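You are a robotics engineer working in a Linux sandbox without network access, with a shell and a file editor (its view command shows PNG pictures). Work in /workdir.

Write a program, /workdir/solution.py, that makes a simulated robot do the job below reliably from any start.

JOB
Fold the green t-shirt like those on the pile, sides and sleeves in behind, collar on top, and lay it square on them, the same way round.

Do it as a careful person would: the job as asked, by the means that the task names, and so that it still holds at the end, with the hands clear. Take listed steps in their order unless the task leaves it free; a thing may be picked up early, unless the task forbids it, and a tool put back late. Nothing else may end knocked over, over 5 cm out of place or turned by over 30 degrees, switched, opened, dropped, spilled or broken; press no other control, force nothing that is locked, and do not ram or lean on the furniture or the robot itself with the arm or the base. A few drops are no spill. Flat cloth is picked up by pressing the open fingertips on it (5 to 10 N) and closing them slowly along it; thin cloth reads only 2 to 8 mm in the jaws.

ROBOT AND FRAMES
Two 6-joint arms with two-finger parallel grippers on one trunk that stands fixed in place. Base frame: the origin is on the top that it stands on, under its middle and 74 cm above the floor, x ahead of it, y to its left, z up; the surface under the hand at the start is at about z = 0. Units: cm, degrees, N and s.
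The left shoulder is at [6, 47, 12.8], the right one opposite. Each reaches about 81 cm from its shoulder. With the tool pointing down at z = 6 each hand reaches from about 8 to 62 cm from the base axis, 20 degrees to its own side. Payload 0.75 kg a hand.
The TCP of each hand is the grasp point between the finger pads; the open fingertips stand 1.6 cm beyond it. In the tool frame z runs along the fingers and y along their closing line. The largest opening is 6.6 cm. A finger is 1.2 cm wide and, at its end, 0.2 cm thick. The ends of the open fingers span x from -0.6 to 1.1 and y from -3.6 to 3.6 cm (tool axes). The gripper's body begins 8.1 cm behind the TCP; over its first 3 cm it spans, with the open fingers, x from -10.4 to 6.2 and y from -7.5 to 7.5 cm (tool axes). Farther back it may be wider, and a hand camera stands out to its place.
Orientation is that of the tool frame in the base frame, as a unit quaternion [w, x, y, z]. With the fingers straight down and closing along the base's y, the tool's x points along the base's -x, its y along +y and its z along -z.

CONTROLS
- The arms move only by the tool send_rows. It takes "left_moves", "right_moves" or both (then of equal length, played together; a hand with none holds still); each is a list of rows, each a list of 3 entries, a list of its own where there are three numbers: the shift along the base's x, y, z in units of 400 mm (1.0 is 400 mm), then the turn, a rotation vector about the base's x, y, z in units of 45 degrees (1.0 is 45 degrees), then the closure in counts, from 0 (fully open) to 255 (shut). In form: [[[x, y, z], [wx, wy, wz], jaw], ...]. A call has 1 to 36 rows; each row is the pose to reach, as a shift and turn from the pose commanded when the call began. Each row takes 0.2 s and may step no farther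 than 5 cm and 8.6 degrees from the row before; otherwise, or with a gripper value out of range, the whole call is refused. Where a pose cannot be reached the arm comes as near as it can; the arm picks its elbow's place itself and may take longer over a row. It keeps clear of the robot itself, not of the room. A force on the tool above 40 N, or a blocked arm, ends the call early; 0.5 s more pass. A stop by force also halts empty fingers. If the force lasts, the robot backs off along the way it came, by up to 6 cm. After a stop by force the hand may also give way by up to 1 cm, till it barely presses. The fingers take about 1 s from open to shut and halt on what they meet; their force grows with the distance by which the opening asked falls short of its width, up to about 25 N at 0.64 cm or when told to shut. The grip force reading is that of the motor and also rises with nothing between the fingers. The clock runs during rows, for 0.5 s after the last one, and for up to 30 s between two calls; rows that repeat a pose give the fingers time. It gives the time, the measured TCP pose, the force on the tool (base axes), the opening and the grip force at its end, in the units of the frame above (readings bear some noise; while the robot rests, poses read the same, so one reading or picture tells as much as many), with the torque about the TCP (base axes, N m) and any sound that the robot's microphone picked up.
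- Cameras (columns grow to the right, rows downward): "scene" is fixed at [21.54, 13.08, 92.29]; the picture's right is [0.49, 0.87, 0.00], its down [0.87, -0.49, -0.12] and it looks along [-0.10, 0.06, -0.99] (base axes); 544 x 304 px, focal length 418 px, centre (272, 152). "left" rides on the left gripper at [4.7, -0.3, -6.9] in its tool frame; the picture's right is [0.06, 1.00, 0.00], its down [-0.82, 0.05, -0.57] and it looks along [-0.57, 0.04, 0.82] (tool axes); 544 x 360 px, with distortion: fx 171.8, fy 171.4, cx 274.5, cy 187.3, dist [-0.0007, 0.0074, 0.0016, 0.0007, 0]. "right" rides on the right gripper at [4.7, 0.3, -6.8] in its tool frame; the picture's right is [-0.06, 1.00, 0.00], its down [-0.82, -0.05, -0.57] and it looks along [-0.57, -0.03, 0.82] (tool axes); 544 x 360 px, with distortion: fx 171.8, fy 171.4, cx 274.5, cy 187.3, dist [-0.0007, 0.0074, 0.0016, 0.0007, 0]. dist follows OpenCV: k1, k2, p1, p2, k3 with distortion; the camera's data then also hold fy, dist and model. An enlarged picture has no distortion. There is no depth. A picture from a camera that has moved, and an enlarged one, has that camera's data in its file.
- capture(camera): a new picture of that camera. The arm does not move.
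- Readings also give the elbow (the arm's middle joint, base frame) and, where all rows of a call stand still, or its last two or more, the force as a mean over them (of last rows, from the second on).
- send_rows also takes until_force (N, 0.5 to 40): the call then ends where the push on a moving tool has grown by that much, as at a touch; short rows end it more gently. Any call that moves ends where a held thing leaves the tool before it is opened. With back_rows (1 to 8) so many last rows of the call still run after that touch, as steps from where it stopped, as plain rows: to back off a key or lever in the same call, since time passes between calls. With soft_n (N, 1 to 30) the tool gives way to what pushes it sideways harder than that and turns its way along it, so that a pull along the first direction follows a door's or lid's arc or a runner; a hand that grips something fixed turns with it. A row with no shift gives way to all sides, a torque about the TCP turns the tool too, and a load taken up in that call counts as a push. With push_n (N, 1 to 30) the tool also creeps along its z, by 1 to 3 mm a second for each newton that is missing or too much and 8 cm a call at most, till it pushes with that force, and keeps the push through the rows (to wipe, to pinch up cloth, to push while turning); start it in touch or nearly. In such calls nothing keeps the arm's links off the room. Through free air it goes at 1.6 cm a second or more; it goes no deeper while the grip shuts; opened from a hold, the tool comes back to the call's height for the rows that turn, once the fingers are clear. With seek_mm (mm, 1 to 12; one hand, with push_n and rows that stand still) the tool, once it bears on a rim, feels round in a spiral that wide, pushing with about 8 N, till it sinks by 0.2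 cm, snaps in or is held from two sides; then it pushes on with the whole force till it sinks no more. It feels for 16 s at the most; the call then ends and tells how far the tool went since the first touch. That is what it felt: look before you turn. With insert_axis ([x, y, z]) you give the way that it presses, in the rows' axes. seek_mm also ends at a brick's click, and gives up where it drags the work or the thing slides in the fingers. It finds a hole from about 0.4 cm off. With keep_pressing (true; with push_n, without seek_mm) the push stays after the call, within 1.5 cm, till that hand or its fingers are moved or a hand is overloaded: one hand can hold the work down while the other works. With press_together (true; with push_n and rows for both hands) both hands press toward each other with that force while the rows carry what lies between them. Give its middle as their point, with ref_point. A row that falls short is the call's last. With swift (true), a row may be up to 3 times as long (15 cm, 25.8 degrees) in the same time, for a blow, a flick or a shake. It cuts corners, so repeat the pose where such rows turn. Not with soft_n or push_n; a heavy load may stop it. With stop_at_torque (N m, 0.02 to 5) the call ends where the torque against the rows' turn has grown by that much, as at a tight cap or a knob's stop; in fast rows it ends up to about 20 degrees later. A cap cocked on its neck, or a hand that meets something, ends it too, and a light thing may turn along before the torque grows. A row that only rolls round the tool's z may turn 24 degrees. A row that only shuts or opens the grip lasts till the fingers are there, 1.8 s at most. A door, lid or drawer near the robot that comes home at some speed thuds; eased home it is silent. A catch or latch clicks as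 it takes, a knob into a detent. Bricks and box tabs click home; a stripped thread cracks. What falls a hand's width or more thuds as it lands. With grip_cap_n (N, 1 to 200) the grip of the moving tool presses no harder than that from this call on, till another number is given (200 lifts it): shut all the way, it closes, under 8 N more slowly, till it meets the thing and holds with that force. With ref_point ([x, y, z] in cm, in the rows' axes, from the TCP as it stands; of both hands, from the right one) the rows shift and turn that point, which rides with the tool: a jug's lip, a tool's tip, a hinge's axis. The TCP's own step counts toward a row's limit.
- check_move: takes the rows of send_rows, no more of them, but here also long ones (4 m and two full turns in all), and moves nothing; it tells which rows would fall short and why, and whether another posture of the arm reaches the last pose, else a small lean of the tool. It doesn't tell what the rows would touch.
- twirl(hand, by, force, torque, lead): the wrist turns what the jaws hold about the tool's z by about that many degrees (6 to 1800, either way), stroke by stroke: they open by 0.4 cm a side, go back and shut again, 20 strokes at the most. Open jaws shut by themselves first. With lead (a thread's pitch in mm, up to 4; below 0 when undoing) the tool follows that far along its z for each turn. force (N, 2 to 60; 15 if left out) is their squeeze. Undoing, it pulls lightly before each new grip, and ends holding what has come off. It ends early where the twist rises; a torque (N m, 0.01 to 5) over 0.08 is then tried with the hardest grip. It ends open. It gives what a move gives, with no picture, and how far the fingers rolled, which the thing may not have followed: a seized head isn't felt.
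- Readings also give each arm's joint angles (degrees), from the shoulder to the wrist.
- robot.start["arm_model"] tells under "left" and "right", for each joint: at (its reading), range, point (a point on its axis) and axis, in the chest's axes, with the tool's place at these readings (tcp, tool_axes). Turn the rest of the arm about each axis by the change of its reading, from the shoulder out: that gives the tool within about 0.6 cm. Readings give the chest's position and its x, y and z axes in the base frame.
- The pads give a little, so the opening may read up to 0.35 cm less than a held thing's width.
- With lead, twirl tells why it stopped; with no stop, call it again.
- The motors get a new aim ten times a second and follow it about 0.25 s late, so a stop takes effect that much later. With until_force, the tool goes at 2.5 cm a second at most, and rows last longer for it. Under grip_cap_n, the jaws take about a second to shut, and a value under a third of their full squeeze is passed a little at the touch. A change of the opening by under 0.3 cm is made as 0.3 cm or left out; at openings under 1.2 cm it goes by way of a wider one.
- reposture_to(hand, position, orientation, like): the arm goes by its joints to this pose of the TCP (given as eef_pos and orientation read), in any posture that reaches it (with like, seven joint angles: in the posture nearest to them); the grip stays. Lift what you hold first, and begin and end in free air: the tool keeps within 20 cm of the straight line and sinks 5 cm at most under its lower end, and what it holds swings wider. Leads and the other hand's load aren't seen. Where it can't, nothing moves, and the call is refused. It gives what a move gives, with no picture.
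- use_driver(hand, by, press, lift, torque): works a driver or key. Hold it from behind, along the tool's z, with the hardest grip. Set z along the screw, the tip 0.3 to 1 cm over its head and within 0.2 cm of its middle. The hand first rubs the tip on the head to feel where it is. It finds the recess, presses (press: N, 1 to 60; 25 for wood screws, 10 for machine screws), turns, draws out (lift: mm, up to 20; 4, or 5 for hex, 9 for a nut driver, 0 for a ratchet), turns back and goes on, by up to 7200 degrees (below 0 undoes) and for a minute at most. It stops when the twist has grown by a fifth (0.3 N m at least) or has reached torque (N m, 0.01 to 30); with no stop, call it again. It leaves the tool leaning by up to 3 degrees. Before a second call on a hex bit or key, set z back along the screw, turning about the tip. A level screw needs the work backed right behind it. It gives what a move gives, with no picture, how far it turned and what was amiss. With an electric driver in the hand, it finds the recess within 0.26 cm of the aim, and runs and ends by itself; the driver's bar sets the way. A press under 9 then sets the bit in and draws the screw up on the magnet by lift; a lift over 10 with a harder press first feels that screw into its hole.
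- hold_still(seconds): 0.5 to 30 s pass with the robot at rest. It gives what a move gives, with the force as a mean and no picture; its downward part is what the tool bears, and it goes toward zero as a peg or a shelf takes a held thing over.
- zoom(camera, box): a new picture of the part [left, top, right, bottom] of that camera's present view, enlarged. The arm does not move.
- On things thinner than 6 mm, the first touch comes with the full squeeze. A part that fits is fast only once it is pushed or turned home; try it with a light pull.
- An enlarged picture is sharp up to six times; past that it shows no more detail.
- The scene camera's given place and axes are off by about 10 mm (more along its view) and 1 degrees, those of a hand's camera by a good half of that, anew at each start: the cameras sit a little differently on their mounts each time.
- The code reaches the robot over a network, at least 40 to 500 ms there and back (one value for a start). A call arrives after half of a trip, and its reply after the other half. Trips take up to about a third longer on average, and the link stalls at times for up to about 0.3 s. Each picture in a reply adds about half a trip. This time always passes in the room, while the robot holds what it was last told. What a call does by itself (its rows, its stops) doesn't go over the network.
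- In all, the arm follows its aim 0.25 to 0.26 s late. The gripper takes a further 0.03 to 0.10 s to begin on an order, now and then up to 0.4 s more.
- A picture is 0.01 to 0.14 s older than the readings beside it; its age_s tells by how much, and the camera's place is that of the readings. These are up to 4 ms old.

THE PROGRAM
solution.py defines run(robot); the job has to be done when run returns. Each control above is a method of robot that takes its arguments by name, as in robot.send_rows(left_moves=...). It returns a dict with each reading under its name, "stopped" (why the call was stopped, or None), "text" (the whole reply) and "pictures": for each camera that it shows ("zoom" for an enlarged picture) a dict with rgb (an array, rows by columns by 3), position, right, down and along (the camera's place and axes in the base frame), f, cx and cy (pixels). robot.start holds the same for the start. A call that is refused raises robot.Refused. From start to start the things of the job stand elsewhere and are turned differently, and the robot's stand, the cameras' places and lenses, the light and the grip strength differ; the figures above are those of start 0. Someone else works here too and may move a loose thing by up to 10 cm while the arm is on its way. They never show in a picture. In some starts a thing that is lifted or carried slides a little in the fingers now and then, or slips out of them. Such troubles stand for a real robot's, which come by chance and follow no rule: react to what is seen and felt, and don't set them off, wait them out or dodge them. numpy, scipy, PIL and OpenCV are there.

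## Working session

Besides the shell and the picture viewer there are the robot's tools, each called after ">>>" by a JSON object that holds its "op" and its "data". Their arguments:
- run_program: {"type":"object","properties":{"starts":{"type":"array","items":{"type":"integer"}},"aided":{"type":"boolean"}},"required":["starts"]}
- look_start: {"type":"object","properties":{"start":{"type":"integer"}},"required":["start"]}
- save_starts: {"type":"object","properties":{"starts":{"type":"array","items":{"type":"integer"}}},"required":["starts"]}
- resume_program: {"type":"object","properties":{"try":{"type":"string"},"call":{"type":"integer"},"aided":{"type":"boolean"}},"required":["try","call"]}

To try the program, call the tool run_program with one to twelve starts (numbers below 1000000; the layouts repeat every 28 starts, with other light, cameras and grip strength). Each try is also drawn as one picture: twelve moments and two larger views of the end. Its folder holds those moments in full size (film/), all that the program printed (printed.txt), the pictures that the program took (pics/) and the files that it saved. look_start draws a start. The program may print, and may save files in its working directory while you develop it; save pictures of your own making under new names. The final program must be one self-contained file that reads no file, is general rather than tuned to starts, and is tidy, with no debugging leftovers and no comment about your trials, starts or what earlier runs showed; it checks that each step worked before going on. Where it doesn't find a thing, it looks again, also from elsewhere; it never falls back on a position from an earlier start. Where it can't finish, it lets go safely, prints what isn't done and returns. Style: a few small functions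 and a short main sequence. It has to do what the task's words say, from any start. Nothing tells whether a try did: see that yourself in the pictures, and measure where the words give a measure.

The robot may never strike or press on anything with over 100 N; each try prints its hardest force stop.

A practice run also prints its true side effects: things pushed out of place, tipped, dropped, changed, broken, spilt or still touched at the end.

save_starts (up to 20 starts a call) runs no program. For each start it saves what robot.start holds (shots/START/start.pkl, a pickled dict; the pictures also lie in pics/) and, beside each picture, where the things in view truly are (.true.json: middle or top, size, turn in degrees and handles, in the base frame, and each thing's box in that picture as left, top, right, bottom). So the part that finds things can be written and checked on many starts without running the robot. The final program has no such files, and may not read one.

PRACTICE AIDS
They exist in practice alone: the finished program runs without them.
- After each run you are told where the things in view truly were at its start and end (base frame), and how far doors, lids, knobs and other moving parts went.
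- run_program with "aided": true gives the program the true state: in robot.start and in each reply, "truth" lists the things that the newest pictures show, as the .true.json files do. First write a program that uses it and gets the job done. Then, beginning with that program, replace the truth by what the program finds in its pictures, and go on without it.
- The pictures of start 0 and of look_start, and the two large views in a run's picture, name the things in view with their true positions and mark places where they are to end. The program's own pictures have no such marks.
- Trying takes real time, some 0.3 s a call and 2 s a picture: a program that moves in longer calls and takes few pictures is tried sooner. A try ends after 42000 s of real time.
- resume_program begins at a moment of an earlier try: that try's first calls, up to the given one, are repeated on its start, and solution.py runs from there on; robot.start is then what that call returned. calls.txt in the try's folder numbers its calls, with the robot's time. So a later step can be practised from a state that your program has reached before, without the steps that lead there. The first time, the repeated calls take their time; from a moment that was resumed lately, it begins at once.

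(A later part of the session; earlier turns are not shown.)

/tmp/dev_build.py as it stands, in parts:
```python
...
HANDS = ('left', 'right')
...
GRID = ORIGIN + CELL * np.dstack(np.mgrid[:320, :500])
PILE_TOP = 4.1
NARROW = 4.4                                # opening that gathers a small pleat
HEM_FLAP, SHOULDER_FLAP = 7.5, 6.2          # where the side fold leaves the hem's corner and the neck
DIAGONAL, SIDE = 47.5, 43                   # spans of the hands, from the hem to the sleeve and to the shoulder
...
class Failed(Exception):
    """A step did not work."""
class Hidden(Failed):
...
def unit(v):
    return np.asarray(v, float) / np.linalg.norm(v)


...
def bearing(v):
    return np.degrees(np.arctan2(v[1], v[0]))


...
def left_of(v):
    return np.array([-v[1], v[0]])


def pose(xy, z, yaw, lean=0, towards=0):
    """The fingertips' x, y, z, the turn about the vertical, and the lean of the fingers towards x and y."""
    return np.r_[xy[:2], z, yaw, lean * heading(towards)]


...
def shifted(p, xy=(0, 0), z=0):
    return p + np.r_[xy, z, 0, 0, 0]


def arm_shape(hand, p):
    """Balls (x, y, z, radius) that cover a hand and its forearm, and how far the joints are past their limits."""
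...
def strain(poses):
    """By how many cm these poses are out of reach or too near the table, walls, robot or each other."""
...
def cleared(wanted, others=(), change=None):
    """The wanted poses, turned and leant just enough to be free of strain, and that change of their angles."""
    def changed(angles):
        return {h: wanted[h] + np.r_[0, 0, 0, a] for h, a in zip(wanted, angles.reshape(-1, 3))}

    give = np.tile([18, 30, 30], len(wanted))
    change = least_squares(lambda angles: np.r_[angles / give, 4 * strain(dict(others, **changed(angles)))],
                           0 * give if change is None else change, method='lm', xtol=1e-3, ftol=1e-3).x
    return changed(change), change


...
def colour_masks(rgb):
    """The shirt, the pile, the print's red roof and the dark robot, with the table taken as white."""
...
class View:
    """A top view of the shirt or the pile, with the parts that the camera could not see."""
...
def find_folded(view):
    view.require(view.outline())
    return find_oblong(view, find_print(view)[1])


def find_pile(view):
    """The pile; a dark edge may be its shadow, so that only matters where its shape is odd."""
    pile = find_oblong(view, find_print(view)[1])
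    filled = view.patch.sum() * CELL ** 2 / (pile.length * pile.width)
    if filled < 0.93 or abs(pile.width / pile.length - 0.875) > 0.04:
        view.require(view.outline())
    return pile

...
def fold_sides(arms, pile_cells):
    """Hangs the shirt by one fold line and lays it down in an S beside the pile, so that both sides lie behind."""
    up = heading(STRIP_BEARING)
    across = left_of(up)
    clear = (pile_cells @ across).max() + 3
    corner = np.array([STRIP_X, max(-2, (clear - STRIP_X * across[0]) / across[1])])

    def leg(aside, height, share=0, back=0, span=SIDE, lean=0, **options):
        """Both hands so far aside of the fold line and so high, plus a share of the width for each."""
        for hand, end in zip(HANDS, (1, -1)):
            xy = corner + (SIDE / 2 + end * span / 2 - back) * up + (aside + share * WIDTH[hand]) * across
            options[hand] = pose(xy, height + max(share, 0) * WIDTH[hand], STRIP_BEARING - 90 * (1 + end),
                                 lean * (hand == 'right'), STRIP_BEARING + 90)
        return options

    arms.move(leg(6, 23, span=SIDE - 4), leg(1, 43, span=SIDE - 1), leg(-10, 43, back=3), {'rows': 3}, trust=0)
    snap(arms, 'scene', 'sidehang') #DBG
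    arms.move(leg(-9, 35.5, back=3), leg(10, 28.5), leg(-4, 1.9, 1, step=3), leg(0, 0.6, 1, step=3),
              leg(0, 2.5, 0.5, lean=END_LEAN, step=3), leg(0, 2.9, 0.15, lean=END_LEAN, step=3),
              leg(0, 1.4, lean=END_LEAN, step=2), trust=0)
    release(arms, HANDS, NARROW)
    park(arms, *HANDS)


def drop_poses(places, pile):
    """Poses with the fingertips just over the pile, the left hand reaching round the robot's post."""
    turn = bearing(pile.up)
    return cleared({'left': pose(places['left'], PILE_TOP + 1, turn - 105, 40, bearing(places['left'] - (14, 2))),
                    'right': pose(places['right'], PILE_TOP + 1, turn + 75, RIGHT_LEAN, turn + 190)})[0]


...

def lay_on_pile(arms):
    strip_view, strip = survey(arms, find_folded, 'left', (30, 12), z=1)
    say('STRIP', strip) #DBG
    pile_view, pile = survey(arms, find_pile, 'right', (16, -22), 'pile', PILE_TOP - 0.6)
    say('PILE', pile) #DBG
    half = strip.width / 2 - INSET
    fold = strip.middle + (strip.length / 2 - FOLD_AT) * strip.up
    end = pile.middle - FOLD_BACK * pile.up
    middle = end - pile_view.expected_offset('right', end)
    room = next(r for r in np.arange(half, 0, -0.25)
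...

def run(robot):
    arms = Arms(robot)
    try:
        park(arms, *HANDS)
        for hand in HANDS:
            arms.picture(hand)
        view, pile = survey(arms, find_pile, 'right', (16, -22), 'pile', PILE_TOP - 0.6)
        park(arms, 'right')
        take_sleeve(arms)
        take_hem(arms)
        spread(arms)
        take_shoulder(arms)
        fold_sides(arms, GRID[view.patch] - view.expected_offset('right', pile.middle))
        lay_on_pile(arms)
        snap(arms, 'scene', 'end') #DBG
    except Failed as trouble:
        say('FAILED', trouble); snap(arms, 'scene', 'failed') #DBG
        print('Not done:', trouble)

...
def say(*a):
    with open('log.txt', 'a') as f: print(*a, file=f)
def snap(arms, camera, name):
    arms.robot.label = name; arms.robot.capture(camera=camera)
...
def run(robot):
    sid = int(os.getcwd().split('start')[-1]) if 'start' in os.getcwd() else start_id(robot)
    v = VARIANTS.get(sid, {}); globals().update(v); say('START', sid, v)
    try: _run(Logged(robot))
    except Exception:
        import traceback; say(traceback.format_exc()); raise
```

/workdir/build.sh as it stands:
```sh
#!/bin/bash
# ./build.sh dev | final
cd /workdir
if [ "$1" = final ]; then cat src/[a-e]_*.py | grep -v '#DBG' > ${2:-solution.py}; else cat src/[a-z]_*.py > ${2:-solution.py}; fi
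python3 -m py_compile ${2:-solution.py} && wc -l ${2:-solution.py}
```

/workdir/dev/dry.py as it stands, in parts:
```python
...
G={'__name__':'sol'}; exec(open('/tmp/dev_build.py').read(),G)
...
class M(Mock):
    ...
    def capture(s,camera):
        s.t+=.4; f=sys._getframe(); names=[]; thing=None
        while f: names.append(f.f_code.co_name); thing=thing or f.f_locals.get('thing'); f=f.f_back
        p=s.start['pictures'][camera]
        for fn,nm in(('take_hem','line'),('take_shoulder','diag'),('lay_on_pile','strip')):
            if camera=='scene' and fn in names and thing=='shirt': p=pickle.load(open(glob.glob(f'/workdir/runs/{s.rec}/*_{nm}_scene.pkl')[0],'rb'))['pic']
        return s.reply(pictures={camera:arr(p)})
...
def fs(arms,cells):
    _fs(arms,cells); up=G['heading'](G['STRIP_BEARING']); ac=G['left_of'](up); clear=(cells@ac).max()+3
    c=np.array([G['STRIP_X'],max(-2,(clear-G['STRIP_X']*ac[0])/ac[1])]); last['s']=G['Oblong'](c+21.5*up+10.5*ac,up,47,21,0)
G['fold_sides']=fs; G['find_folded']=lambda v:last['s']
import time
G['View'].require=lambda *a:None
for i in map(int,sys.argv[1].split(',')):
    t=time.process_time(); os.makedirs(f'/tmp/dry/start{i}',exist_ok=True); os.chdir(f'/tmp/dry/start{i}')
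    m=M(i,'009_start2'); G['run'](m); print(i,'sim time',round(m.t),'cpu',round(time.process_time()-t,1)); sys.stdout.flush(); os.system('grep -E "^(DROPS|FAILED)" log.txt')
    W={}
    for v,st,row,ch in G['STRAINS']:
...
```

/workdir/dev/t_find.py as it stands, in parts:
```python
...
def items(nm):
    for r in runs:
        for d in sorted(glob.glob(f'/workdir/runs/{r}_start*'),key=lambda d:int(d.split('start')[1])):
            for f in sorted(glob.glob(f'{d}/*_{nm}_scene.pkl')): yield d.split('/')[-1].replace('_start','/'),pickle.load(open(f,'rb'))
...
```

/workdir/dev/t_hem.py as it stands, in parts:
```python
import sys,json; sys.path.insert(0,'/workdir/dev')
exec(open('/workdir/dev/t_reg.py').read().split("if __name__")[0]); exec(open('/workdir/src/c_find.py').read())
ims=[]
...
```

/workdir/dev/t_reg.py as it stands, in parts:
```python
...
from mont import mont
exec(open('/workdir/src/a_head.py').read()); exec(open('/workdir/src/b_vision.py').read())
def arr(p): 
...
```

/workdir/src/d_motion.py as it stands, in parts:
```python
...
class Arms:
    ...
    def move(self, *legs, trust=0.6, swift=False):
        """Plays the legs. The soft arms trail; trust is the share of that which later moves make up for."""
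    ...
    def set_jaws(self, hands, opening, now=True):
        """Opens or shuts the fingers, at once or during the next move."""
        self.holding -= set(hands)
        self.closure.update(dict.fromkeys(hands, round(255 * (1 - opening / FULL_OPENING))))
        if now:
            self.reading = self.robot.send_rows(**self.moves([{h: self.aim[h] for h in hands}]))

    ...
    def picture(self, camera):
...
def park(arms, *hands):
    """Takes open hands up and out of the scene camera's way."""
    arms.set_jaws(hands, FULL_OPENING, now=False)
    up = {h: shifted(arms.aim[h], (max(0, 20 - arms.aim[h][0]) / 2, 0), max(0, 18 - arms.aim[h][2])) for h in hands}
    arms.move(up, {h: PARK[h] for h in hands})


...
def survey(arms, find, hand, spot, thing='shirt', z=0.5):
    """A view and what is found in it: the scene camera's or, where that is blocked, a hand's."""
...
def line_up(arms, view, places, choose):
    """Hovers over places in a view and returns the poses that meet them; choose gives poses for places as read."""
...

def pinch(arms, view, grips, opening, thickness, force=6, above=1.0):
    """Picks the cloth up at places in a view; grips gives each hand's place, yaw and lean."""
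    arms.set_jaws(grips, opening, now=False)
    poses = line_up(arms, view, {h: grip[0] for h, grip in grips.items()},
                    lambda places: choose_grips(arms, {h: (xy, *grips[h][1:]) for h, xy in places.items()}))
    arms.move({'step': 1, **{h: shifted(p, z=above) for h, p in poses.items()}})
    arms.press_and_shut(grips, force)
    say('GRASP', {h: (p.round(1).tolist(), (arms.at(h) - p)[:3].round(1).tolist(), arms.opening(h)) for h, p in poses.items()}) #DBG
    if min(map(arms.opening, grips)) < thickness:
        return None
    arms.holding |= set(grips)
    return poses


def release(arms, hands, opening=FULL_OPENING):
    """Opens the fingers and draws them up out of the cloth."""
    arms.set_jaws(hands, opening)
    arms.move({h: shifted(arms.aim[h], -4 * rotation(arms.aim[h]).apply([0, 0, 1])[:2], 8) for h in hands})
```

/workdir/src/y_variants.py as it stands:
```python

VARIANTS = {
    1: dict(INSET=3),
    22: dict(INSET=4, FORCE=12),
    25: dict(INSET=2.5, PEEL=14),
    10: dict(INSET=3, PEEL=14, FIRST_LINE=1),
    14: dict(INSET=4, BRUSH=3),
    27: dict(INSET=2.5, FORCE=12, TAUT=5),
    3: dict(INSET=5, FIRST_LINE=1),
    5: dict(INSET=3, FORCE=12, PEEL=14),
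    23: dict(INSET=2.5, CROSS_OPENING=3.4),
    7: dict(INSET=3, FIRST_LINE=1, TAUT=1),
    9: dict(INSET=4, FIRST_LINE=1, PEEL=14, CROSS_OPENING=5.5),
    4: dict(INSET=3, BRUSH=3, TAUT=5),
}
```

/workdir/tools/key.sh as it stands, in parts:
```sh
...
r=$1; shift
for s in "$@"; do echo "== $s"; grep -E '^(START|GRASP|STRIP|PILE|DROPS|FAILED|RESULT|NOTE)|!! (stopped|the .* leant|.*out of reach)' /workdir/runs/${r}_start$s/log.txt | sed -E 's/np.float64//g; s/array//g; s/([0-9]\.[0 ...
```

View /workdir/view/a.png

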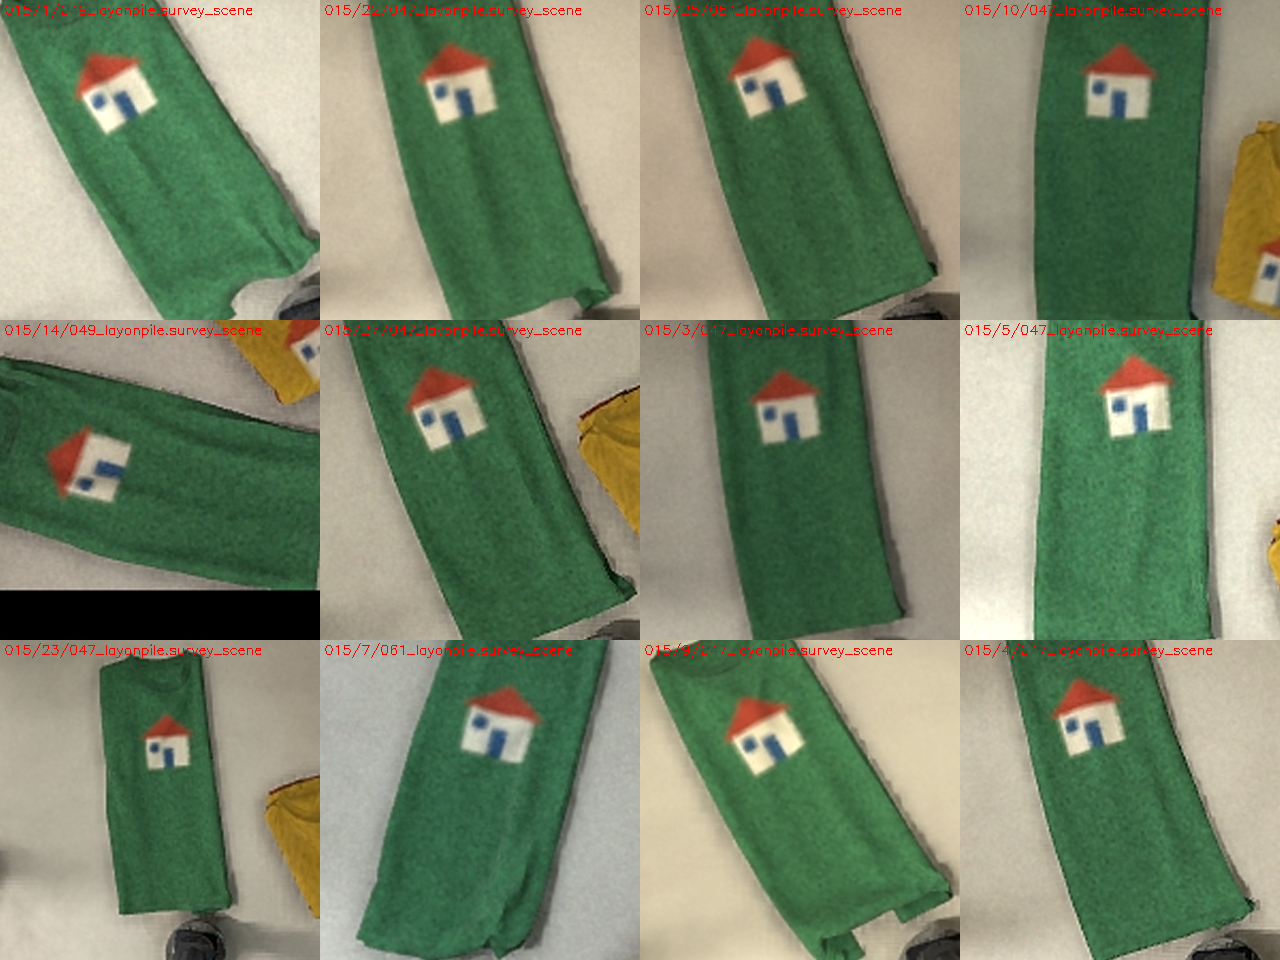

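```bash
cd /workdir; cp -r src src_015; python3 - <<'E'
import re
p='src/a_head.py'; s=open(p).read()
a=s.index("HEM_FLAP, SHOULDER_FLAP"); b=s.index("PARK = ")
s=s[:a]+'''HEM_FLAP, SHOULDER_FLAP = 8.3, 6.2          # where the side fold leaves the hem's corner and the neck
DIAGONAL, SIDE = 47, 43                     # spans of the hands, from the hem to the sleeve and to the shoulder
WIDTH = {'left': 24.0, 'right': 20.6}       # cloth between the side folds, at the shoulders and the hem
STRIP_BEARING, STRIP_X, STRIP_Y = 2, 9.5, 4.5
FRICTION = 0.6
METHOD, FIRST_LINE, END_LEAN = 'direct', 0, 30
OPENING, GAP, TILT, INSET, FOOT = 5.0, 1.0, 5, 2.3, 4
OPENING2, GAP2, TILT2, STEP = 5.5, 1.0, 8, 1.2
MID_HEIGHT = 16.5
'''+s[b:]
open(p,'w').write(s)

p='src/c_find.py'; s=open(p).read()
s=s.replace('''def find_pile(view):''','''def find_corners(view):
    """The folded shirt, and for each hand the point of its collar end a little inside the corner."""
    shirt = find_folded(view)
    outline, corners = view.outline() - shirt.middle, {}
    along, across = outline @ shirt.up, outline @ left_of(shirt.up)
    for hand, side in zip(HANDS, (1, -1)):
        aside = side * (np.max(side * across[abs(along - shirt.length / 2 + 6.5) < 2]) - INSET)
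        corners[hand] = shirt.middle + aside * left_of(shirt.up) + along[abs(across - aside) < 0.5].max() * shirt.up
    return shirt, corners


def find_pile(view):''')
open(p,'w').write(s)

p='src/d_motion.py'; s=open(p).read()
s=s.replace("def pinch(arms, view, grips, opening, thickness, force=6, above=1.0):","def pinch(arms, view, grips, opening, thickness, force=6, above=1.0, tilt=(0, 0)):")
s=s.replace("""    arms.move({'step': 1, **{h: shifted(p, z=above) for h, p in poses.items()}})""","""    poses = {h: p + np.r_[0, 0, 0, 0, tilt] for h, p in poses.items()}
    arms.move({'step': 1, **{h: shifted(p, z=above) for h, p in poses.items()}})
    [snap(arms, h, 'before') for h in poses if len(poses) > 1] #DBG""")
open(p,'w').write(s)

p='src/e_steps.py'; s=open(p).read()
s=s.replace("corner = np.array([STRIP_X, max(-2, (clear","corner = np.array([STRIP_X, max(STRIP_Y, (clear")
a=s.index("def drop_poses"); b=s.index("def run(robot)")
s=s[:a]+'''def trail(length, height):
    """How far behind the hands the end of a cloth of this length lies that they drag at this height."""
    lying = np.linspace(0.01, length - height, 200)
    sag = FRICTION * lying
    i = np.argmin(abs(lying + np.sqrt(height ** 2 + 2 * height * sag) - length))
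    return lying[i] + sag[i] * np.arccosh(1 + height / sag[i])


def drop_poses(places, pile):
    """Poses with the fingertips just over the pile, leaning back from its collar edge."""
    turn = bearing(pile.up)
    return cleared({'left': pose(places['left'], PILE_TOP + 1, turn - 100, 45, turn - 130),
                    'right': pose(places['right'], PILE_TOP + 1, turn + 80, 30, turn + 175)})[0]


def line(poses, up):
    """Gives legs that lie so far ahead of these poses, at such a height."""
    return lambda ahead, z, step=3: dict(step=step, **{h: shifted(p, ahead * up, z - p[2]) for h, p in poses.items()})


def slack(grips):
    inward = 0.4 * unit(grips['right'][:2] - grips['left'][:2])
    return {'left': shifted(grips['left'], inward), 'right': shifted(grips['right'], -inward)}


def take_corners(arms, view, shirt, corners, opening, gap, tilt):
    grips = pinch(arms, view, {h: (corners[h] + (gap - opening / 2) * shirt.up, bearing(shirt.up) - 90 * side, 24)
                               for h, side in zip(HANDS, (1, -1))}, opening, 0.1, above=1.8, tilt=-tilt * shirt.up)
    if not grips:
        raise Failed('the corners could not be picked up')
    snap(arms, 'scene', 'pinched'); [snap(arms, h, 'pinched') for h in HANDS] #DBG
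    return slack(grips)


def aim_at_pile(arms, shirt, corners, depth, length):
    """The poses at which hands that hold the corners so deep have a fold of this length lie square on the pile."""
    view, pile = survey(arms, find_pile, 'right', (16, -22), 'pile', PILE_TOP - 0.6)
    say('PILE', pile) #DBG
    collar = shirt.middle + shirt.length / 2 * shirt.up
    places = {h: pile.middle + (length / 2 + (xy - collar) @ shirt.up - depth) * pile.up
              + ((xy - collar) @ left_of(shirt.up) - 0.4 * side) * left_of(pile.up)
              for (h, xy), side in zip(corners.items(), (1, -1))}
    arms.set_jaws(HANDS, 5, now=False)
    arms.move({'left': pose((30, 0), 20, -100), 'right': pose((32, -32), 20, 70)})
    drops = line_up(arms, view, places, lambda at: drop_poses(at, pile))
    say('DROPS', {h: p.round().tolist() for h, p in drops.items()}, strain(drops).max().round(2)) #DBG
    arms.move({h: shifted(p, (4, 0), 12) for h, p in drops.items()})
    return pile, drops, np.mean([(xy - pile.middle) @ pile.up for xy in places.values()])


def let_go(arms):
    snap(arms, 'scene', 'placed') #DBG
    release(arms, HANDS, 3.5)
    arms.move({h: shifted(arms.aim[h], (4, 0), 9) for h in HANDS})
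    park(arms, *HANDS)


def hem_length(shirt, corners, depth):
    return shirt.length / 2 + np.mean([(xy - shirt.middle) @ shirt.up for xy in corners.values()]) - depth


def lift_strip(arms, grips, strip, top):
    out = 45 - np.mean([p[0] for p in grips.values()])
    at = line(grips, strip.up)
    arms.move(at(out / 2, 10), at(out, 22, 4), at(out, top), {'rows': 2})
    snap(arms, 'scene', 'lifted') #DBG
    return at, out


def fold_on_pile(arms):
    view, (strip, corners) = survey(arms, find_corners, 'left', (30, 15), z=1)
    say('STRIP', strip, corners) #DBG
    depth = OPENING - max(GAP, 0) - 0.5
    length = hem_length(strip, corners, depth)
    pile, drops, end = aim_at_pile(arms, strip, corners, depth, 24)
    grips = take_corners(arms, view, strip, corners, OPENING, GAP, TILT)
    top, over = length - FOOT, line(drops, pile.up)
    at, out = lift_strip(arms, grips, strip, top)
    hem = 9.5 - end
    dragged = hem - trail(length, top - PILE_TOP)
    x = np.mean([p[0] for p in drops.values()])
    arms.move(at(out - 13, top), over(max(dragged + 8, (31 - x) / pile.up[0]), top, 3.5))
    snap(arms, 'scene', 'across') #DBG
    arms.move(over(dragged, top), {'rows': 2})
    snap(arms, 'scene', 'dragged') #DBG
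    arms.move(over(-9.5 - end, PILE_TOP + 21))
    snap(arms, 'scene', 'turn') #DBG
    arms.move(over(-7, PILE_TOP + 11), over(-1, PILE_TOP + 4), over(0, PILE_TOP + 1.4, 2))
    arms.move(over(0, PILE_TOP + 1.2))
    let_go(arms)


def fold_by_shoulders(arms):
    view, (strip, corners) = survey(arms, find_corners, 'left', (30, 15), z=1)
    say('STRIP', strip, corners) #DBG
    depth = OPENING - max(GAP, 0) - 0.5
    length = hem_length(strip, corners, depth)
    grips = take_corners(arms, view, strip, corners, OPENING, GAP, TILT)
    top = length - FOOT
    at, out = lift_strip(arms, grips, strip, top)
    hem = out - 13
    arms.move(at(hem - trail(length, top), top), {'rows': 2})
    snap(arms, 'scene', 'dragged') #DBG
    arms.move(at(hem - length + 20.5, 20))
    laid = View(arms.picture('scene'), 'shirt', 1)
    start = np.mean([xy + (GAP - OPENING / 2) * strip.up for xy in corners.values()], 0)
    seen = np.percentile((GRID[laid.patch] - start) @ strip.up, 98.5) + 0.3
    say('NOTE hem planned', round(hem, 1), 'seen', round(seen, 1), 'length', round(length, 1)) #DBG
    end = np.clip(seen, hem - 6, hem + 6) - STEP - depth
    arms.move(at(end - 7, 11), at(end - 1, 4), at(end, 1.8, 2))
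    arms.move(at(end, 1.6))
    let_go(arms)


def fold_by_middle(arms):
    view, strip = survey(arms, find_folded, 'left', (30, 15), z=1)
    say('STRIP', strip) #DBG
    fold = strip.middle - 0.3 * strip.up
    grips = pinch(arms, view, {h: (fold + side * (strip.width / 2 - INSET) * left_of(strip.up), bearing(strip.up) - 90 * side, 24)
                               for h, side in zip(HANDS, (1, -1))}, 5.5, 0.1, above=1.5)
    if not grips:
        raise Failed('the strip could not be picked up')
    at = line(slack(grips), strip.up)
    arms.move(at(5, 9), at(14, MID_HEIGHT), {'rows': 2})
    snap(arms, 'scene', 'lifted') #DBG
    arms.move(at(-6, MID_HEIGHT))
    snap(arms, 'scene', 'dragged') #DBG
    arms.move(at(-14, 9), at(-18, 2), at(-18, 1.4, 2))
    let_go(arms)


def lay_on_pile(arms):
    view, (shirt, corners) = survey(arms, find_corners, 'left', (22, 15), z=1.3)
    say('STRIP', shirt, corners) #DBG
    depth = OPENING2 - max(GAP2, 0) - 0.5
    hang = hem_length(shirt, corners, depth)
    pile, drops, end = aim_at_pile(arms, shirt, corners, depth, shirt.length)
    grips = take_corners(arms, view, shirt, corners, OPENING2, GAP2, TILT2)
    at, over = line(grips, shirt.up), line(drops, pile.up)
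    arms.move(at(-3, 10), at(-6, hang + PILE_TOP + 4), {'rows': 2})
    snap(arms, 'scene', 'hang') #DBG
    arms.move(over(0, hang + PILE_TOP + 4, 4), over(1 - hang, hang + PILE_TOP + 2.5), {'rows': 2})
    snap(arms, 'scene', 'carry') #DBG
    arms.move(over(1 - hang, hang + PILE_TOP - 1, 2), over(-7.5, PILE_TOP + 11), over(-1, PILE_TOP + 4), over(0, PILE_TOP + 1.4, 2))
    arms.move(over(0, PILE_TOP + 1.2))
    let_go(arms)


'''+s[b:]
s=s.replace("""        lay_on_pile(arms)
        snap""","""        if METHOD == 'direct':
            fold_on_pile(arms)
        else:
            (fold_by_shoulders if METHOD == 'shoulders' else fold_by_middle)(arms)
            lay_on_pile(arms)
        snap""")
open(p,'w').write(s)
open('src/y_variants.py','w').write('''
NARROW_HEM = dict(HEM_FLAP=9.5, DIAGONAL=46.3, WIDTH={'left': 24.0, 'right': 17.5})
VARIANTS = {
    0: dict(METHOD='shoulders', FOOT=3),
    8: dict(METHOD='shoulders', FOOT=6, GAP=0.5, OPENING=4.4, OPENING2=6.5, TILT2=6),
    22: dict(METHOD='shoulders', FOOT=4, TILT=0, STEP=2.5, GAP2=-0.6, TILT2=5),
    10: dict(METHOD='shoulders', FOOT=2, GAP=-0.7, TILT=0, TILT2=12, STEP=0.5),
    2: dict(METHOD='middle', MID_HEIGHT=16, STRIP_BEARING=8),
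    12: dict(METHOD='middle', MID_HEIGHT=18, STRIP_BEARING=8, OPENING2=6.5),
    3: dict(FOOT=3, **NARROW_HEM),
    1: dict(FOOT=5, GAP=1.5, OPENING=5.5),
    21: dict(FOOT=3, TILT=9, **NARROW_HEM),
    9: dict(FOOT=2, GAP=0.5, OPENING=4.4, TILT=2),
    6: dict(FOOT=-1.5, **NARROW_HEM),
    13: dict(FOOT=-1.5, GAP=-0.7, TILT=0, OPENING=5.5),
}
''')

p='dev/dry.py'; s=open(p).read()
s=s.replace("('lay_on_pile','strip')):","('lay_on_pile','strip'),('fold_on_pile','strip'),('fold_by_shoulders','strip'),('fold_by_middle','strip')):")
s=s.replace("max(-2,(clear","max(G['STRIP_Y'],(clear")
s=s.replace("G['fold_sides']=fs; G['find_folded']=lambda v:last['s']","""G['fold_sides']=fs; G['find_folded']=lambda v:last['s']
def fc(v):
    o=last['s']; f=sys._getframe(); names=[]
    while f: names.append(f.f_code.co_name); f=f.f_back
    if 'lay_on_pile' in names: o=o._replace(middle=o.middle-10*o.up,length=23.5)
    return o,{h:o.middle+(o.length/2-1.5)*o.up+k*8.2*G['left_of'](o.up) for h,k in(('left',1),('right',-1))}
G['find_corners']=fc; G0=dict(G)""")
s=s.replace("    t=time.process_time();","    G.update(G0); G.update(eval(sys.argv[2]) if len(sys.argv)>2 else {}); t=time.process_time();")
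open(p,'w').write(s)
E
./build.sh dev /tmp/dev_build.py; python3 dev/dry.py 0,8,22,10,2,12,3,1,21,9,6,13 2>&1 | cut -c1-220
```

```text
957 /tmp/dev_build.py
0 sim time 156 cpu 4.4
DROPS {'left': [20.0, -16.0, 5.0, -115.0, -27.0, -28.0], 'right': [16.0, -31.0, 5.0, 65.0, -28.0, 10.0]} 0.0
     foldsides 1.0 {'l': [52, 21, 27, -178, 17, -11], 'r': [9, 18, 26, 2, 6, 36]}
8 sim time 155 cpu 4.9
DROPS {'left': [29.0, -17.0, 5.0, -122.0, -12.0, -37.0], 'right': [23.0, -32.0, 5.0, 58.0, -27.0, 13.0]} 0.01
     foldsides 1.0 {'l': [52, 21, 27, -178, 17, -11], 'r': [9, 18, 26, 2, 6, 36]}
22 sim time 154 cpu 5.6
DROPS {'left': [9.0, -17.0, 5.0, -99.0, -27.0, -31.0], 'right': [9.0, -32.0, 5.0, 81.0, -30.0, 2.0]} 0.0
     foldsides 1.0 {'l': [52, 21, 27, -178, 17, -11], 'r': [9, 18, 26, 2, 6, 36]}
10 sim time 153 cpu 4.9
DROPS {'left': [27.0, -1.0, 5.0, -106.0, -30.0, -28.0], 'right': [26.0, -16.0, 5.0, 74.0, -29.0, 6.0]} 0.0
     foldsides 1.1 {'l': [52, 22, 27, -178, 16, -10], 'r': [9, 19, 26, 2, 6, 38]}
2 sim time 146 cpu 4.5
DROPS {'left': [17.0, -14.0, 5.0, -89.0, -21.0, -35.0], 'right': [20.0, -29.0, 5.0, 91.0, -30.0, -3.0]} 0.0
12 sim time 147 cpu 4.4
DROPS {'left': [22.0, -10.0, 5.0, -82.0, -16.0, -37.0], 'right': [26.0, -25.0, 5.0, 97.0, -29.0, -6.0]} 0.0
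3 sim time 128 cpu 4.9
DROPS {'left': [22.0, -17.0, 5.0, -99.0, -25.0, -32.0], 'right': [22.0, -33.0, 5.0, 80.0, -30.0, 2.0]} 0.0
     foldonpile 0.6 {'l': [11, -17, 39, -99, -23, -61], 'r': [11, -33, 39, 80, -3, 8]}
1 sim time 130 cpu 4.6
DROPS {'left': [10.0, -16.0, 5.0, -84.0, -17.0, -37.0], 'right': [14.0, -31.0, 5.0, 96.0, -29.0, -6.0]} 0.0
     foldsides 1.0 {'l': [52, 21, 27, -178, 17, -11], 'r': [9, 18, 26, 2, 6, 36]}
     foldonpile 0.9 {'l': [-1, -19, 37, -84, -26, -58], 'r': [4, -34, 37, 96, 5, 3]}
21 sim time 128 cpu 4.6
DROPS {'left': [30.0, -17.0, 5.0, -114.0, -11.0, -37.0], 'right': [26.0, -32.0, 5.0, 66.0, -28.0, 10.0]} 0.01
9 sim time 130 cpu 5.2
DROPS {'left': [21.0, -19.0, 5.0, -120.0, -18.0, -34.0], 'right': [16.0, -34.0, 5.0, 60.0, -27.0, 12.0]} 0.01
     foldsides 1.0 {'l': [52, 21, 27, -178, 17, -11], 'r': [9, 18, 26, 2, 6, 36]}
     foldonpile 0.6 {'l': [18, -18, 40, -120, -1, -67], 'r': [13, -33, 40, 60, -5, 13]}
6 sim time 131 cpu 5.3
DROPS {'left': [26.0, -20.0, 5.0, -116.0, -7.0, -38.0], 'right': [22.0, -35.0, 5.0, 65.0, -28.0, 10.0]} 0.01
13 sim time 129 cpu 4.6
DROPS {'left': [16.0, -13.0, 5.0, -90.0, -21.0, -35.0], 'right': [19.0, -28.0, 5.0, 90.0, -30.0, -3.0]} 0.0
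     foldsides 1.0 {'l': [52, 21, 27, -178, 17, -11], 'r': [9, 18, 26, 2, 6, 36]}
```

```bash
cd /workdir; cat > /tmp/t.py <<'E'
import sys,pickle,glob,numpy as np
G={'__name__':'sol'}; exec(open('/tmp/dev_build.py').read(),G); globals().update({k:v for k,v in G.items() if not k.startswith('__')})
P={'left':np.array([52, 21, 27, -178, 17, -11.]),'right':np.array([9, 18, 26, 2, 6, 36.])}
s=strain(P); print(np.nonzero(s>0.1)[0],s[s>0.1].round(1),len(s)); print(arm_shape('left',P['left'])[0].round(0), arm_shape('right',P['right'])[1])
for d in sorted(glob.glob('/workdir/runs/015_start*')):
    f=sorted(glob.glob(d+'/*layonpile.survey_scene.pkl'))
    D=pickle.load(open(f[0],'rb')); p=dict(D['pic']); p.update(colour_masks(p['rgb'])); v=View(p,'shirt',1)
    try: o,c=find_corners(v); print(d[-7:],[((xy-o.middle)@o.up-o.length/2).round(1) for xy in c.values()],[((xy-o.middle)@left_of(o.up)).round(1) for xy in c.values()])
    except Exception as e: print(d[-7:],e)
E
python3 /tmp/t.py | sed 's/np.float64//g'
```

```text
[68] [1.6] 392
[[50. 24. 33.  2.]
 [50. 20. 33.  2.]
 [49. 28. 36.  3.]
 [49. 18. 38.  3.]
 [49. 23. 37.  3.]
 [41. 23. 36.  3.]
 [45. 23. 37.  2.]
 [54. 23. 37.  2.]
 [47. 24. 42.  3.]
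 [46. 25. 47.  4.]
 [42. 27. 46.  3.]
 [37. 30. 44.  3.]
 [33. 32. 43.  3.]
 [29. 34. 41.  3.]
 [25. 37. 40.  4.]
 [21. 39. 38.  4.]] [(1.6094842165452476), (-39.352845751135604), (-9.228825406940885), (-4.314272470028161)]
_start1 [(0.6), (-1.3)] [(6.4), (-6.9)]
start10 [(-0.0), (-1.2)] [(7.8), (-8.5)]
start14 [(-0.2), (-1.0)] [(7.6), (-7.7)]
start22 [(0.3), (-1.3)] [(6.4), (-7.1)]
start23 [(-0.7), (-0.2)] [(7.5), (-7.6)]
start25 [(0.4), (-1.2)] [(7.4), (-7.8)]
start27 [(0.6), (-1.5)] [(6.8), (-7.3)]
_start3 [(-0.4), (-1.0)] [(7.5), (-8.0)]
_start4 [(0.4), (-1.2)] [(6.6), (-7.2)]
_start5 [(-1.0), (-0.2)] [(7.6), (-7.6)]
_start7 [(-0.2), (-1.1)] [(7.5), (-7.7)]
_start9 [(0.0), (-0.7)] [(7.1), (-7.6)]
```

```bash
cd /workdir; cat > /tmp/t.py <<'E'
import sys,pickle,glob,numpy as np
G={'__name__':'sol'}; exec(open('/tmp/dev_build.py').read(),G); globals().update({k:v for k,v in G.items() if not k.startswith('__')})
P={'left':np.array([52, 21, 27, -178, 0,0.]),'right':np.array([9, 18, 26, 2, 0,0.])}
for ch in (None,np.array([0,17,-11,0,6,36.]),np.array([0,17,-11,1e-9,6,30.])):
    q,c=cleared(P,(),ch); print(c.round(1),strain(q).max().round(2))
for a in range(30,70,5): print(a,np.round(arm_shape('right',np.array([9,18,26,2,2,a*1.]))[1],1))
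E
python3 /tmp/t.py | sed 's/np.float64//g'; python3 -c "import scipy; print(scipy.__version__)"
```

```text
[ 0.  15.1 -2.6  0.   0.  40.6] 0.0
[ 0.  13.6 -5.4  0.   5.9 40.3] 0.01
[ 0.  13.6 -5.4  0.  66.5 39.8] 0.06
30 [  3.9 -41.3  -7.7  -4.4]
35 [  2.1 -39.7  -8.9  -4.3]
40 [  0.2 -38.2 -13.3  -7.3]
45 [ -1.6 -36.8 -16.3  -8.8]
50 [ -3.4 -35.5 -18.9  -9.8]
55 [ -5.2 -34.4 -21.3 -10.6]
60 [ -6.8 -33.4 -23.6 -11.1]
65 [ -8.3 -32.5 -25.9 -11.5]
1.16.1
```

```bash
cd /workdir; python3 - <<'E'
p='src/a_head.py'; s=open(p).read()
a=s.index("    give = np.tile"); 
s=s[:a]+'''    def cost(angles):
        return np.r_[angles / give, 4 * strain(dict(others, **changed(angles)))]

    give = np.tile([18, 30, 30], len(wanted))
    start = 0 * give if change is None else change      # a full turn is added, as the solver's steps are relative
    change = least_squares(lambda angles: cost(angles - 360), start + 360, method='lm', x_scale=give, xtol=2e-4, ftol=1e-4).x - 360
    return changed(change), change
'''
open(p,'w').write(s)
E
./build.sh dev /tmp/dev_build.py; python3 /tmp/t.py | head -3; python3 dev/dry.py 0,8,22,10,2,12,3,1,21,9,6,13 2>&1 | grep -v DROPS| cut -c1-220
```

```text
959 /tmp/dev_build.py
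[ 0.  14.2 -4.4  0.   1.9 40.5] 0.01
[ 0.  13.8 -9.   0.   5.8 40.3] 0.01
[ 0.  13.8 -8.9  0.   5.8 40.3] 0.01
0 sim time 156 cpu 4.8
8 sim time 155 cpu 4.4
22 sim time 155 cpu 3.8
10 sim time 153 cpu 3.7
2 sim time 146 cpu 3.3
12 sim time 147 cpu 3.1
3 sim time 129 cpu 2.9
     foldonpile 0.6 {'l': [11, -17, 39, -99, -23, -61], 'r': [11, -33, 39, 80, -3, 8]}
1 sim time 132 cpu 3.2
     foldonpile 0.9 {'l': [-1, -19, 37, -84, -26, -58], 'r': [4, -34, 37, 96, 5, 3]}
21 sim time 129 cpu 3.3
9 sim time 131 cpu 3.4
     foldonpile 0.6 {'l': [18, -18, 40, -120, -1, -67], 'r': [13, -33, 40, 60, -5, 13]}
6 sim time 131 cpu 3.4
13 sim time 130 cpu 3.1
```

```bash
cd /workdir; ./build.sh dev
```

```text
959 solution.py
```

>>> {"op": "run_program", "data": {"starts": [0,8,22,10,2,12,3,1,21,9,6,13], "aided": true}}

```text
start 0: the program ran to its end; ended at 136 s after 50 calls; force stops 0; side effects: child tee is still touched; picture: runs/016_start0/film.png
truly, at the start (base frame, cm): green t-shirt middle [20.1, 0.1, 2.6], its own corners (two of the hem, then the upper outer ends) [[20.4, -5.9, 0.6], [16.9, -1.8, 0.2], [23.6, -0.1, 0.1], [6.3, 4.9, 0.7]], the middle of its top edge [17.9, 5.2, 0.2], 20% lying open; folded yellow t-shirt middle [13.8, -23.4, 3.1], turned -106.0 degrees; folded red t-shirt middle [14.5, -24.6, 1.0], turned -108.0 degrees
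truly, at the end (base frame, cm): green t-shirt middle [22.5, 4.8, 1.3], its own corners (two of the hem, then the upper outer ends) [[31.0, 3.4, 0.3], [22.2, -13.8, 1.0], [40.1, -8.4, 1.0], [11.1, 29.5, 0.1]], the middle of its top edge [33.8, 18.8, 1.3], 57% lying open; folded yellow t-shirt middle [13.8, -23.4, 3.1], turned -106.0 degrees; folded red t-shirt middle [14.5, -24.6, 1.0], turned -108.0 degrees
the hem does not lie flat
the hem does not lie flat
the hem does not lie flat
Not done: the shoulder does not lie flat

start 8: the program ran to its end; ended at 124 s after 83 calls; force stops 0; side effects: none; picture: runs/016_start8/film.png
truly, at the start (base frame, cm): green t-shirt middle [23.6, 18.2, 2.6], its own corners (two of the hem, then the upper outer ends) [[24.8, 12.4, 0.6], [20.7, 15.8, 0.2], [27.0, 18.6, 0.1], [9.2, 20.8, 0.7]], the middle of its top edge [20.5, 22.9, 0.2], 20% lying open; folded yellow t-shirt middle [20.5, -24.1, 3.1], turned -93.0 degrees; folded red t-shirt middle [21.4, -25.3, 1.0], turned -96.0 degrees
truly, at the end (base frame, cm): green t-shirt middle [13.9, 15.1, 1.6], its own corners (two of the hem, then the upper outer ends) [[26.7, 21.9, 0.8], [20.3, 15.1, 0.1], [11.9, 2.6, 0.1], [12.1, 20.6, 2.3]], the middle of its top edge [23.2, 13.1, 1.7], 29% lying open; folded yellow t-shirt middle [20.5, -24.1, 3.1], turned -93.0 degrees; folded red t-shirt middle [21.4, -25.3, 1.0], turned -96.0 degrees
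Not done: the print on the shirt does not show

start 22: the program ran to its end; ended at 145 s after 79 calls; force stops 0; side effects: none; picture: runs/016_start22/film.png
truly, at the start (base frame, cm): green t-shirt middle [17.1, 15.3, 2.6], its own corners (two of the hem, then the upper outer ends) [[19.0, 9.6, 0.6], [14.5, 12.6, 0.2], [20.5, 16.1, 0.1], [2.5, 16.2, 0.7]], the middle of its top edge [13.6, 19.6, 0.2], 21% lying open; folded yellow t-shirt middle [4.8, -24.3, 3.1], turned -90.0 degrees; folded red t-shirt middle [5.8, -25.1, 1.0], turned -92.0 degrees
truly, at the end (base frame, cm): green t-shirt middle [15.7, 12.8, 1.5], its own corners (two of the hem, then the upper outer ends) [[29.8, 19.9, 0.4], [21.9, 15.9, 0.2], [13.9, 5.4, 1.3], [11.0, 23.5, 0.9]], the middle of its top edge [24.8, 10.7, 1.5], 33% lying open; folded yellow t-shirt middle [4.8, -24.3, 3.1], turned -90.0 degrees
Not done: the print on the shirt does not show

start 10: the program ran to its end; ended at 146 s after 81 calls; force stops 0; side effects: none; picture: runs/016_start10/film.png
truly, at the start (base frame, cm): green t-shirt middle [22.9, 14.1, 2.6], its own corners (two of the hem, then the upper outer ends) [[25.9, 8.9, 0.6], [20.9, 10.9, 0.2], [26.1, 15.5, 0.1], [8.5, 12.0, 0.7]], the middle of its top edge [18.6, 17.6, 0.2], 20% lying open
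truly, at the end (base frame, cm): green t-shirt middle [19.1, 17.2, 1.9], its own corners (two of the hem, then the upper outer ends) [[29.8, 24.1, 1.1], [29.1, 20.9, 0.1], [17.3, 4.0, 0.1], [15.8, 14.3, 0.6]], the middle of its top edge [26.6, 15.3, 3.0], 26% lying open; folded yellow t-shirt middle [22.8, -9.6, 3.1], turned -85.0 degrees; folded red t-shirt middle [23.9, -10.1, 1.0], turned -89.0 degrees
Not done: the print on the shirt does not show

start 2: the program ran to its end; ended at 160 s after 110 calls; force stops 0; side effects: none; picture: runs/016_start2/film.png
truly, at the start (base frame, cm): green t-shirt middle [15.2, 17.7, 2.6], its own corners (two of the hem, then the upper outer ends) [[17.6, 12.2, 0.6], [12.8, 14.8, 0.2], [18.5, 18.7, 0.1], [0.6, 17.4, 0.7]], the middle of its top edge [11.3, 21.6, 0.2], 20% lying open; folded yellow t-shirt middle [13.8, -23.0, 3.1], turned -80.0 degrees; folded red t-shirt middle [15.1, -22.9, 1.0], turned -83.0 degrees
truly, at the end (base frame, cm): green t-shirt middle [13.6, -18.9, 4.7], its own corners (two of the hem, then the upper outer ends) [[19.1, -4.1, 0.5], [22.7, -7.2, 2.9], [14.8, -25.3, 5.1], [2.7, -10.6, 0.7]], the middle of its top edge [22.4, -20.4, 5.5], 32% lying open; folded yellow t-shirt middle [13.8, -23.0, 3.1], turned -80.0 degrees

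start 12: the program ran to its end; ended at 189 s after 110 calls; force stops 0; side effects: none; picture: runs/016_start12/film.png
truly, at the start (base frame, cm): green t-shirt middle [20.7, 11.2, 2.6], its own corners (two of the hem, then the upper outer ends) [[25.1, 7.0, 0.6], [19.7, 7.6, 0.2], [23.4, 13.4, 0.1], [7.4, 5.1, 0.7]], the middle of its top edge [15.6, 13.3, 0.2], 20% lying open; folded yellow t-shirt middle [20.1, -22.4, 3.1], turned -73.0 degrees; folded red t-shirt middle [21.5, -22.1, 1.0], turned -75.0 degrees
truly, at the end (base frame, cm): green t-shirt middle [20.2, -18.4, 4.4], its own corners (two of the hem, then the upper outer ends) [[24.3, -0.8, 1.2], [31.4, -6.8, 2.7], [19.1, -27.2, 4.9], [17.5, -21.2, 4.7]], the middle of its top edge [26.8, -21.5, 5.8], 34% lying open; folded yellow t-shirt middle [20.1, -22.4, 3.1], turned -73.0 degrees; folded red t-shirt middle [21.5, -22.1, 1.0], turned -75.0 degrees

start 3: the program ran to its end; ended at 164 s after 90 calls; force stops 0; side effects: child tee is still touched; picture: runs/016_start3/film.png
truly, at the start (base frame, cm): green t-shirt middle [20.1, 19.0, 2.6], its own corners (two of the hem, then the upper outer ends) [[23.3, 13.9, 0.6], [18.2, 15.8, 0.2], [23.3, 20.5, 0.1], [5.7, 16.5, 0.7]], the middle of its top edge [15.7, 22.3, 0.2], 20% lying open; folded yellow t-shirt middle [13.9, -25.1, 3.1], turned -90.0 degrees; folded red t-shirt middle [14.8, -26.0, 1.0], turned -93.0 degrees
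truly, at the end (base frame, cm): green t-shirt middle [15.6, -24.2, 5.0], its own corners (two of the hem, then the upper outer ends) [[31.7, -21.6, 1.4], [27.7, -28.4, 1.0], [9.2, -34.2, 4.8], [15.2, -13.9, 0.1]], the middle of its top edge [23.2, -25.5, 5.9], 31% lying open; folded yellow t-shirt middle [14.2, -25.3, 3.1], turned -89.0 degrees; folded red t-shirt middle [15.1, -26.0, 1.0], turned -92.0 degrees

start 1: the program ran to its end; ended at 178 s after 104 calls; force stops 0; side effects: child tee is still touched; picture: runs/016_start1/film.png
truly, at the start (base frame, cm): green t-shirt middle [12.4, 19.2, 2.6], its own corners (two of the hem, then the upper outer ends) [[15.8, 14.4, 0.6], [10.7, 15.9, 0.2], [15.4, 20.9, 0.1], [-1.8, 15.9, 0.7]], the middle of its top edge [7.7, 22.3, 0.2], 20% lying open; folded yellow t-shirt middle [6.1, -25.1, 3.1], turned -77.0 degrees; folded red t-shirt middle [7.4, -25.0, 1.0], turned -80.0 degrees
truly, at the end (base frame, cm): green t-shirt middle [7.1, -23.7, 5.1], its own corners (two of the hem, then the upper outer ends) [[18.7, -17.2, 1.9], [22.0, -30.9, 0.2], [4.9, -37.3, 8.8], [2.8, -14.3, 1.0]], the middle of its top edge [16.3, -23.7, 5.9], 33% lying open; folded yellow t-shirt middle [6.1, -25.1, 3.1], turned -77.0 degrees; folded red t-shirt middle [7.5, -25.0, 1.0], turned -80.0 degrees

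start 21: the program ran to its end; ended at 129 s after 71 calls; force stops 0; side effects: child tee is still touched; picture: runs/016_start21/film.png
truly, at the start (base frame, cm): green t-shirt middle [20.8, 18.2, 2.6], its own corners (two of the hem, then the upper outer ends) [[22.2, 12.4, 0.6], [18.0, 15.7, 0.2], [24.2, 18.6, 0.1], [6.3, 20.1, 0.7]], the middle of its top edge [17.5, 22.7, 0.2], 20% lying open; folded yellow t-shirt middle [22.9, -23.0, 3.1], turned -103.0 degrees; folded red t-shirt middle [23.6, -24.3, 1.0], turned -106.0 degrees
truly, at the end (base frame, cm): green t-shirt middle [32.7, 13.8, 0.7], its own corners (two of the hem, then the upper outer ends) [[8.3, 13.7, 0.2], [8.2, 10.5, 0.2], [45.5, 18.2, 0.5], [45.6, 10.7, 0.1]], the middle of its top edge [53.3, 14.9, 0.3], 49% lying open; folded yellow t-shirt middle [22.9, -23.0, 3.1], turned -103.0 degrees
Not done: the corners could not be picked up

start 9: the program ran to its end; ended at 151 s after 89 calls; force stops 0; side effects: child tee is still touched; picture: runs/016_start9/film.png
truly, at the start (base frame, cm): green t-shirt middle [15.3, 11.5, 2.6], its own corners (two of the hem, then the upper outer ends) [[15.1, 5.5, 0.6], [12.0, 9.9, 0.2], [18.8, 11.0, 0.1], [2.0, 17.4, 0.7]], the middle of its top edge [13.5, 16.7, 0.2], 21% lying open; folded yellow t-shirt middle [11.1, -21.7, 3.1], turned -109.0 degrees
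truly, at the end (base frame, cm): green t-shirt middle [9.5, -24.5, 4.5], its own corners (two of the hem, then the upper outer ends) [[26.3, -24.0, 0.2], [5.8, -36.6, 0.2], [4.0, -28.5, 4.7], [13.7, -7.0, 0.1]], the middle of its top edge [20.6, -24.7, 5.2], 34% lying open; folded yellow t-shirt middle [11.1, -21.7, 3.1], turned -109.0 degrees; folded red t-shirt middle [11.7, -22.7, 1.0], turned -112.0 degrees

start 6: the program ran to its end; ended at 117 s after 71 calls; force stops 0; side effects: child tee is still touched; picture: runs/016_start6/film.png
truly, at the start (base frame, cm): green t-shirt middle [20.8, 15.9, 2.6], its own corners (two of the hem, then the upper outer ends) [[20.9, 10.0, 0.6], [17.5, 14.2, 0.2], [24.3, 15.6, 0.1], [7.2, 21.2, 0.7]], the middle of its top edge [18.7, 21.1, 0.2], 21% lying open; folded yellow t-shirt middle [16.4, -23.8, 3.1], turned -106.0 degrees; folded red t-shirt middle [17.2, -25.0, 1.0], turned -108.0 degrees
truly, at the end (base frame, cm): green t-shirt middle [32.9, 14.7, 0.7], its own corners (two of the hem, then the upper outer ends) [[8.6, 15.2, 0.2], [8.2, 9.8, 0.2], [46.2, 17.4, 0.5], [45.3, 11.2, 0.1]], the middle of its top edge [54.3, 15.1, 0.2], 51% lying open
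Not done: the corners could not be picked up

start 13: the program ran to its end; ended at 144 s after 79 calls; force stops 0; side effects: child tee is still touched; picture: runs/016_start13/film.png
truly, at the start (base frame, cm): green t-shirt middle [17.0, 16.8, 2.6], its own corners (two of the hem, then the upper outer ends) [[20.4, 11.9, 0.6], [15.2, 13.5, 0.2], [20.1, 18.5, 0.1], [2.7, 13.7, 0.7]], the middle of its top edge [12.4, 20.0, 0.2], 20% lying open; folded yellow t-shirt middle [11.4, -22.2, 3.1], turned -80.0 degrees; folded red t-shirt middle [12.8, -22.0, 1.0], turned -82.0 degrees
truly, at the end (base frame, cm): green t-shirt middle [15.6, -14.1, 22.2], its own corners (two of the hem, then the upper outer ends) [[15.6, -5.7, 1.3], [11.4, -26.1, 5.3], [21.1, -16.2, 11.6], [12.5, -14.7, 29.7]], the middle of its top edge [18.9, -11.5, 39.3], 12% lying open; folded yellow t-shirt middle [11.4, -22.2, 3.1], turned -80.0 degrees
Not done: the cloth slipped from the fingers
```

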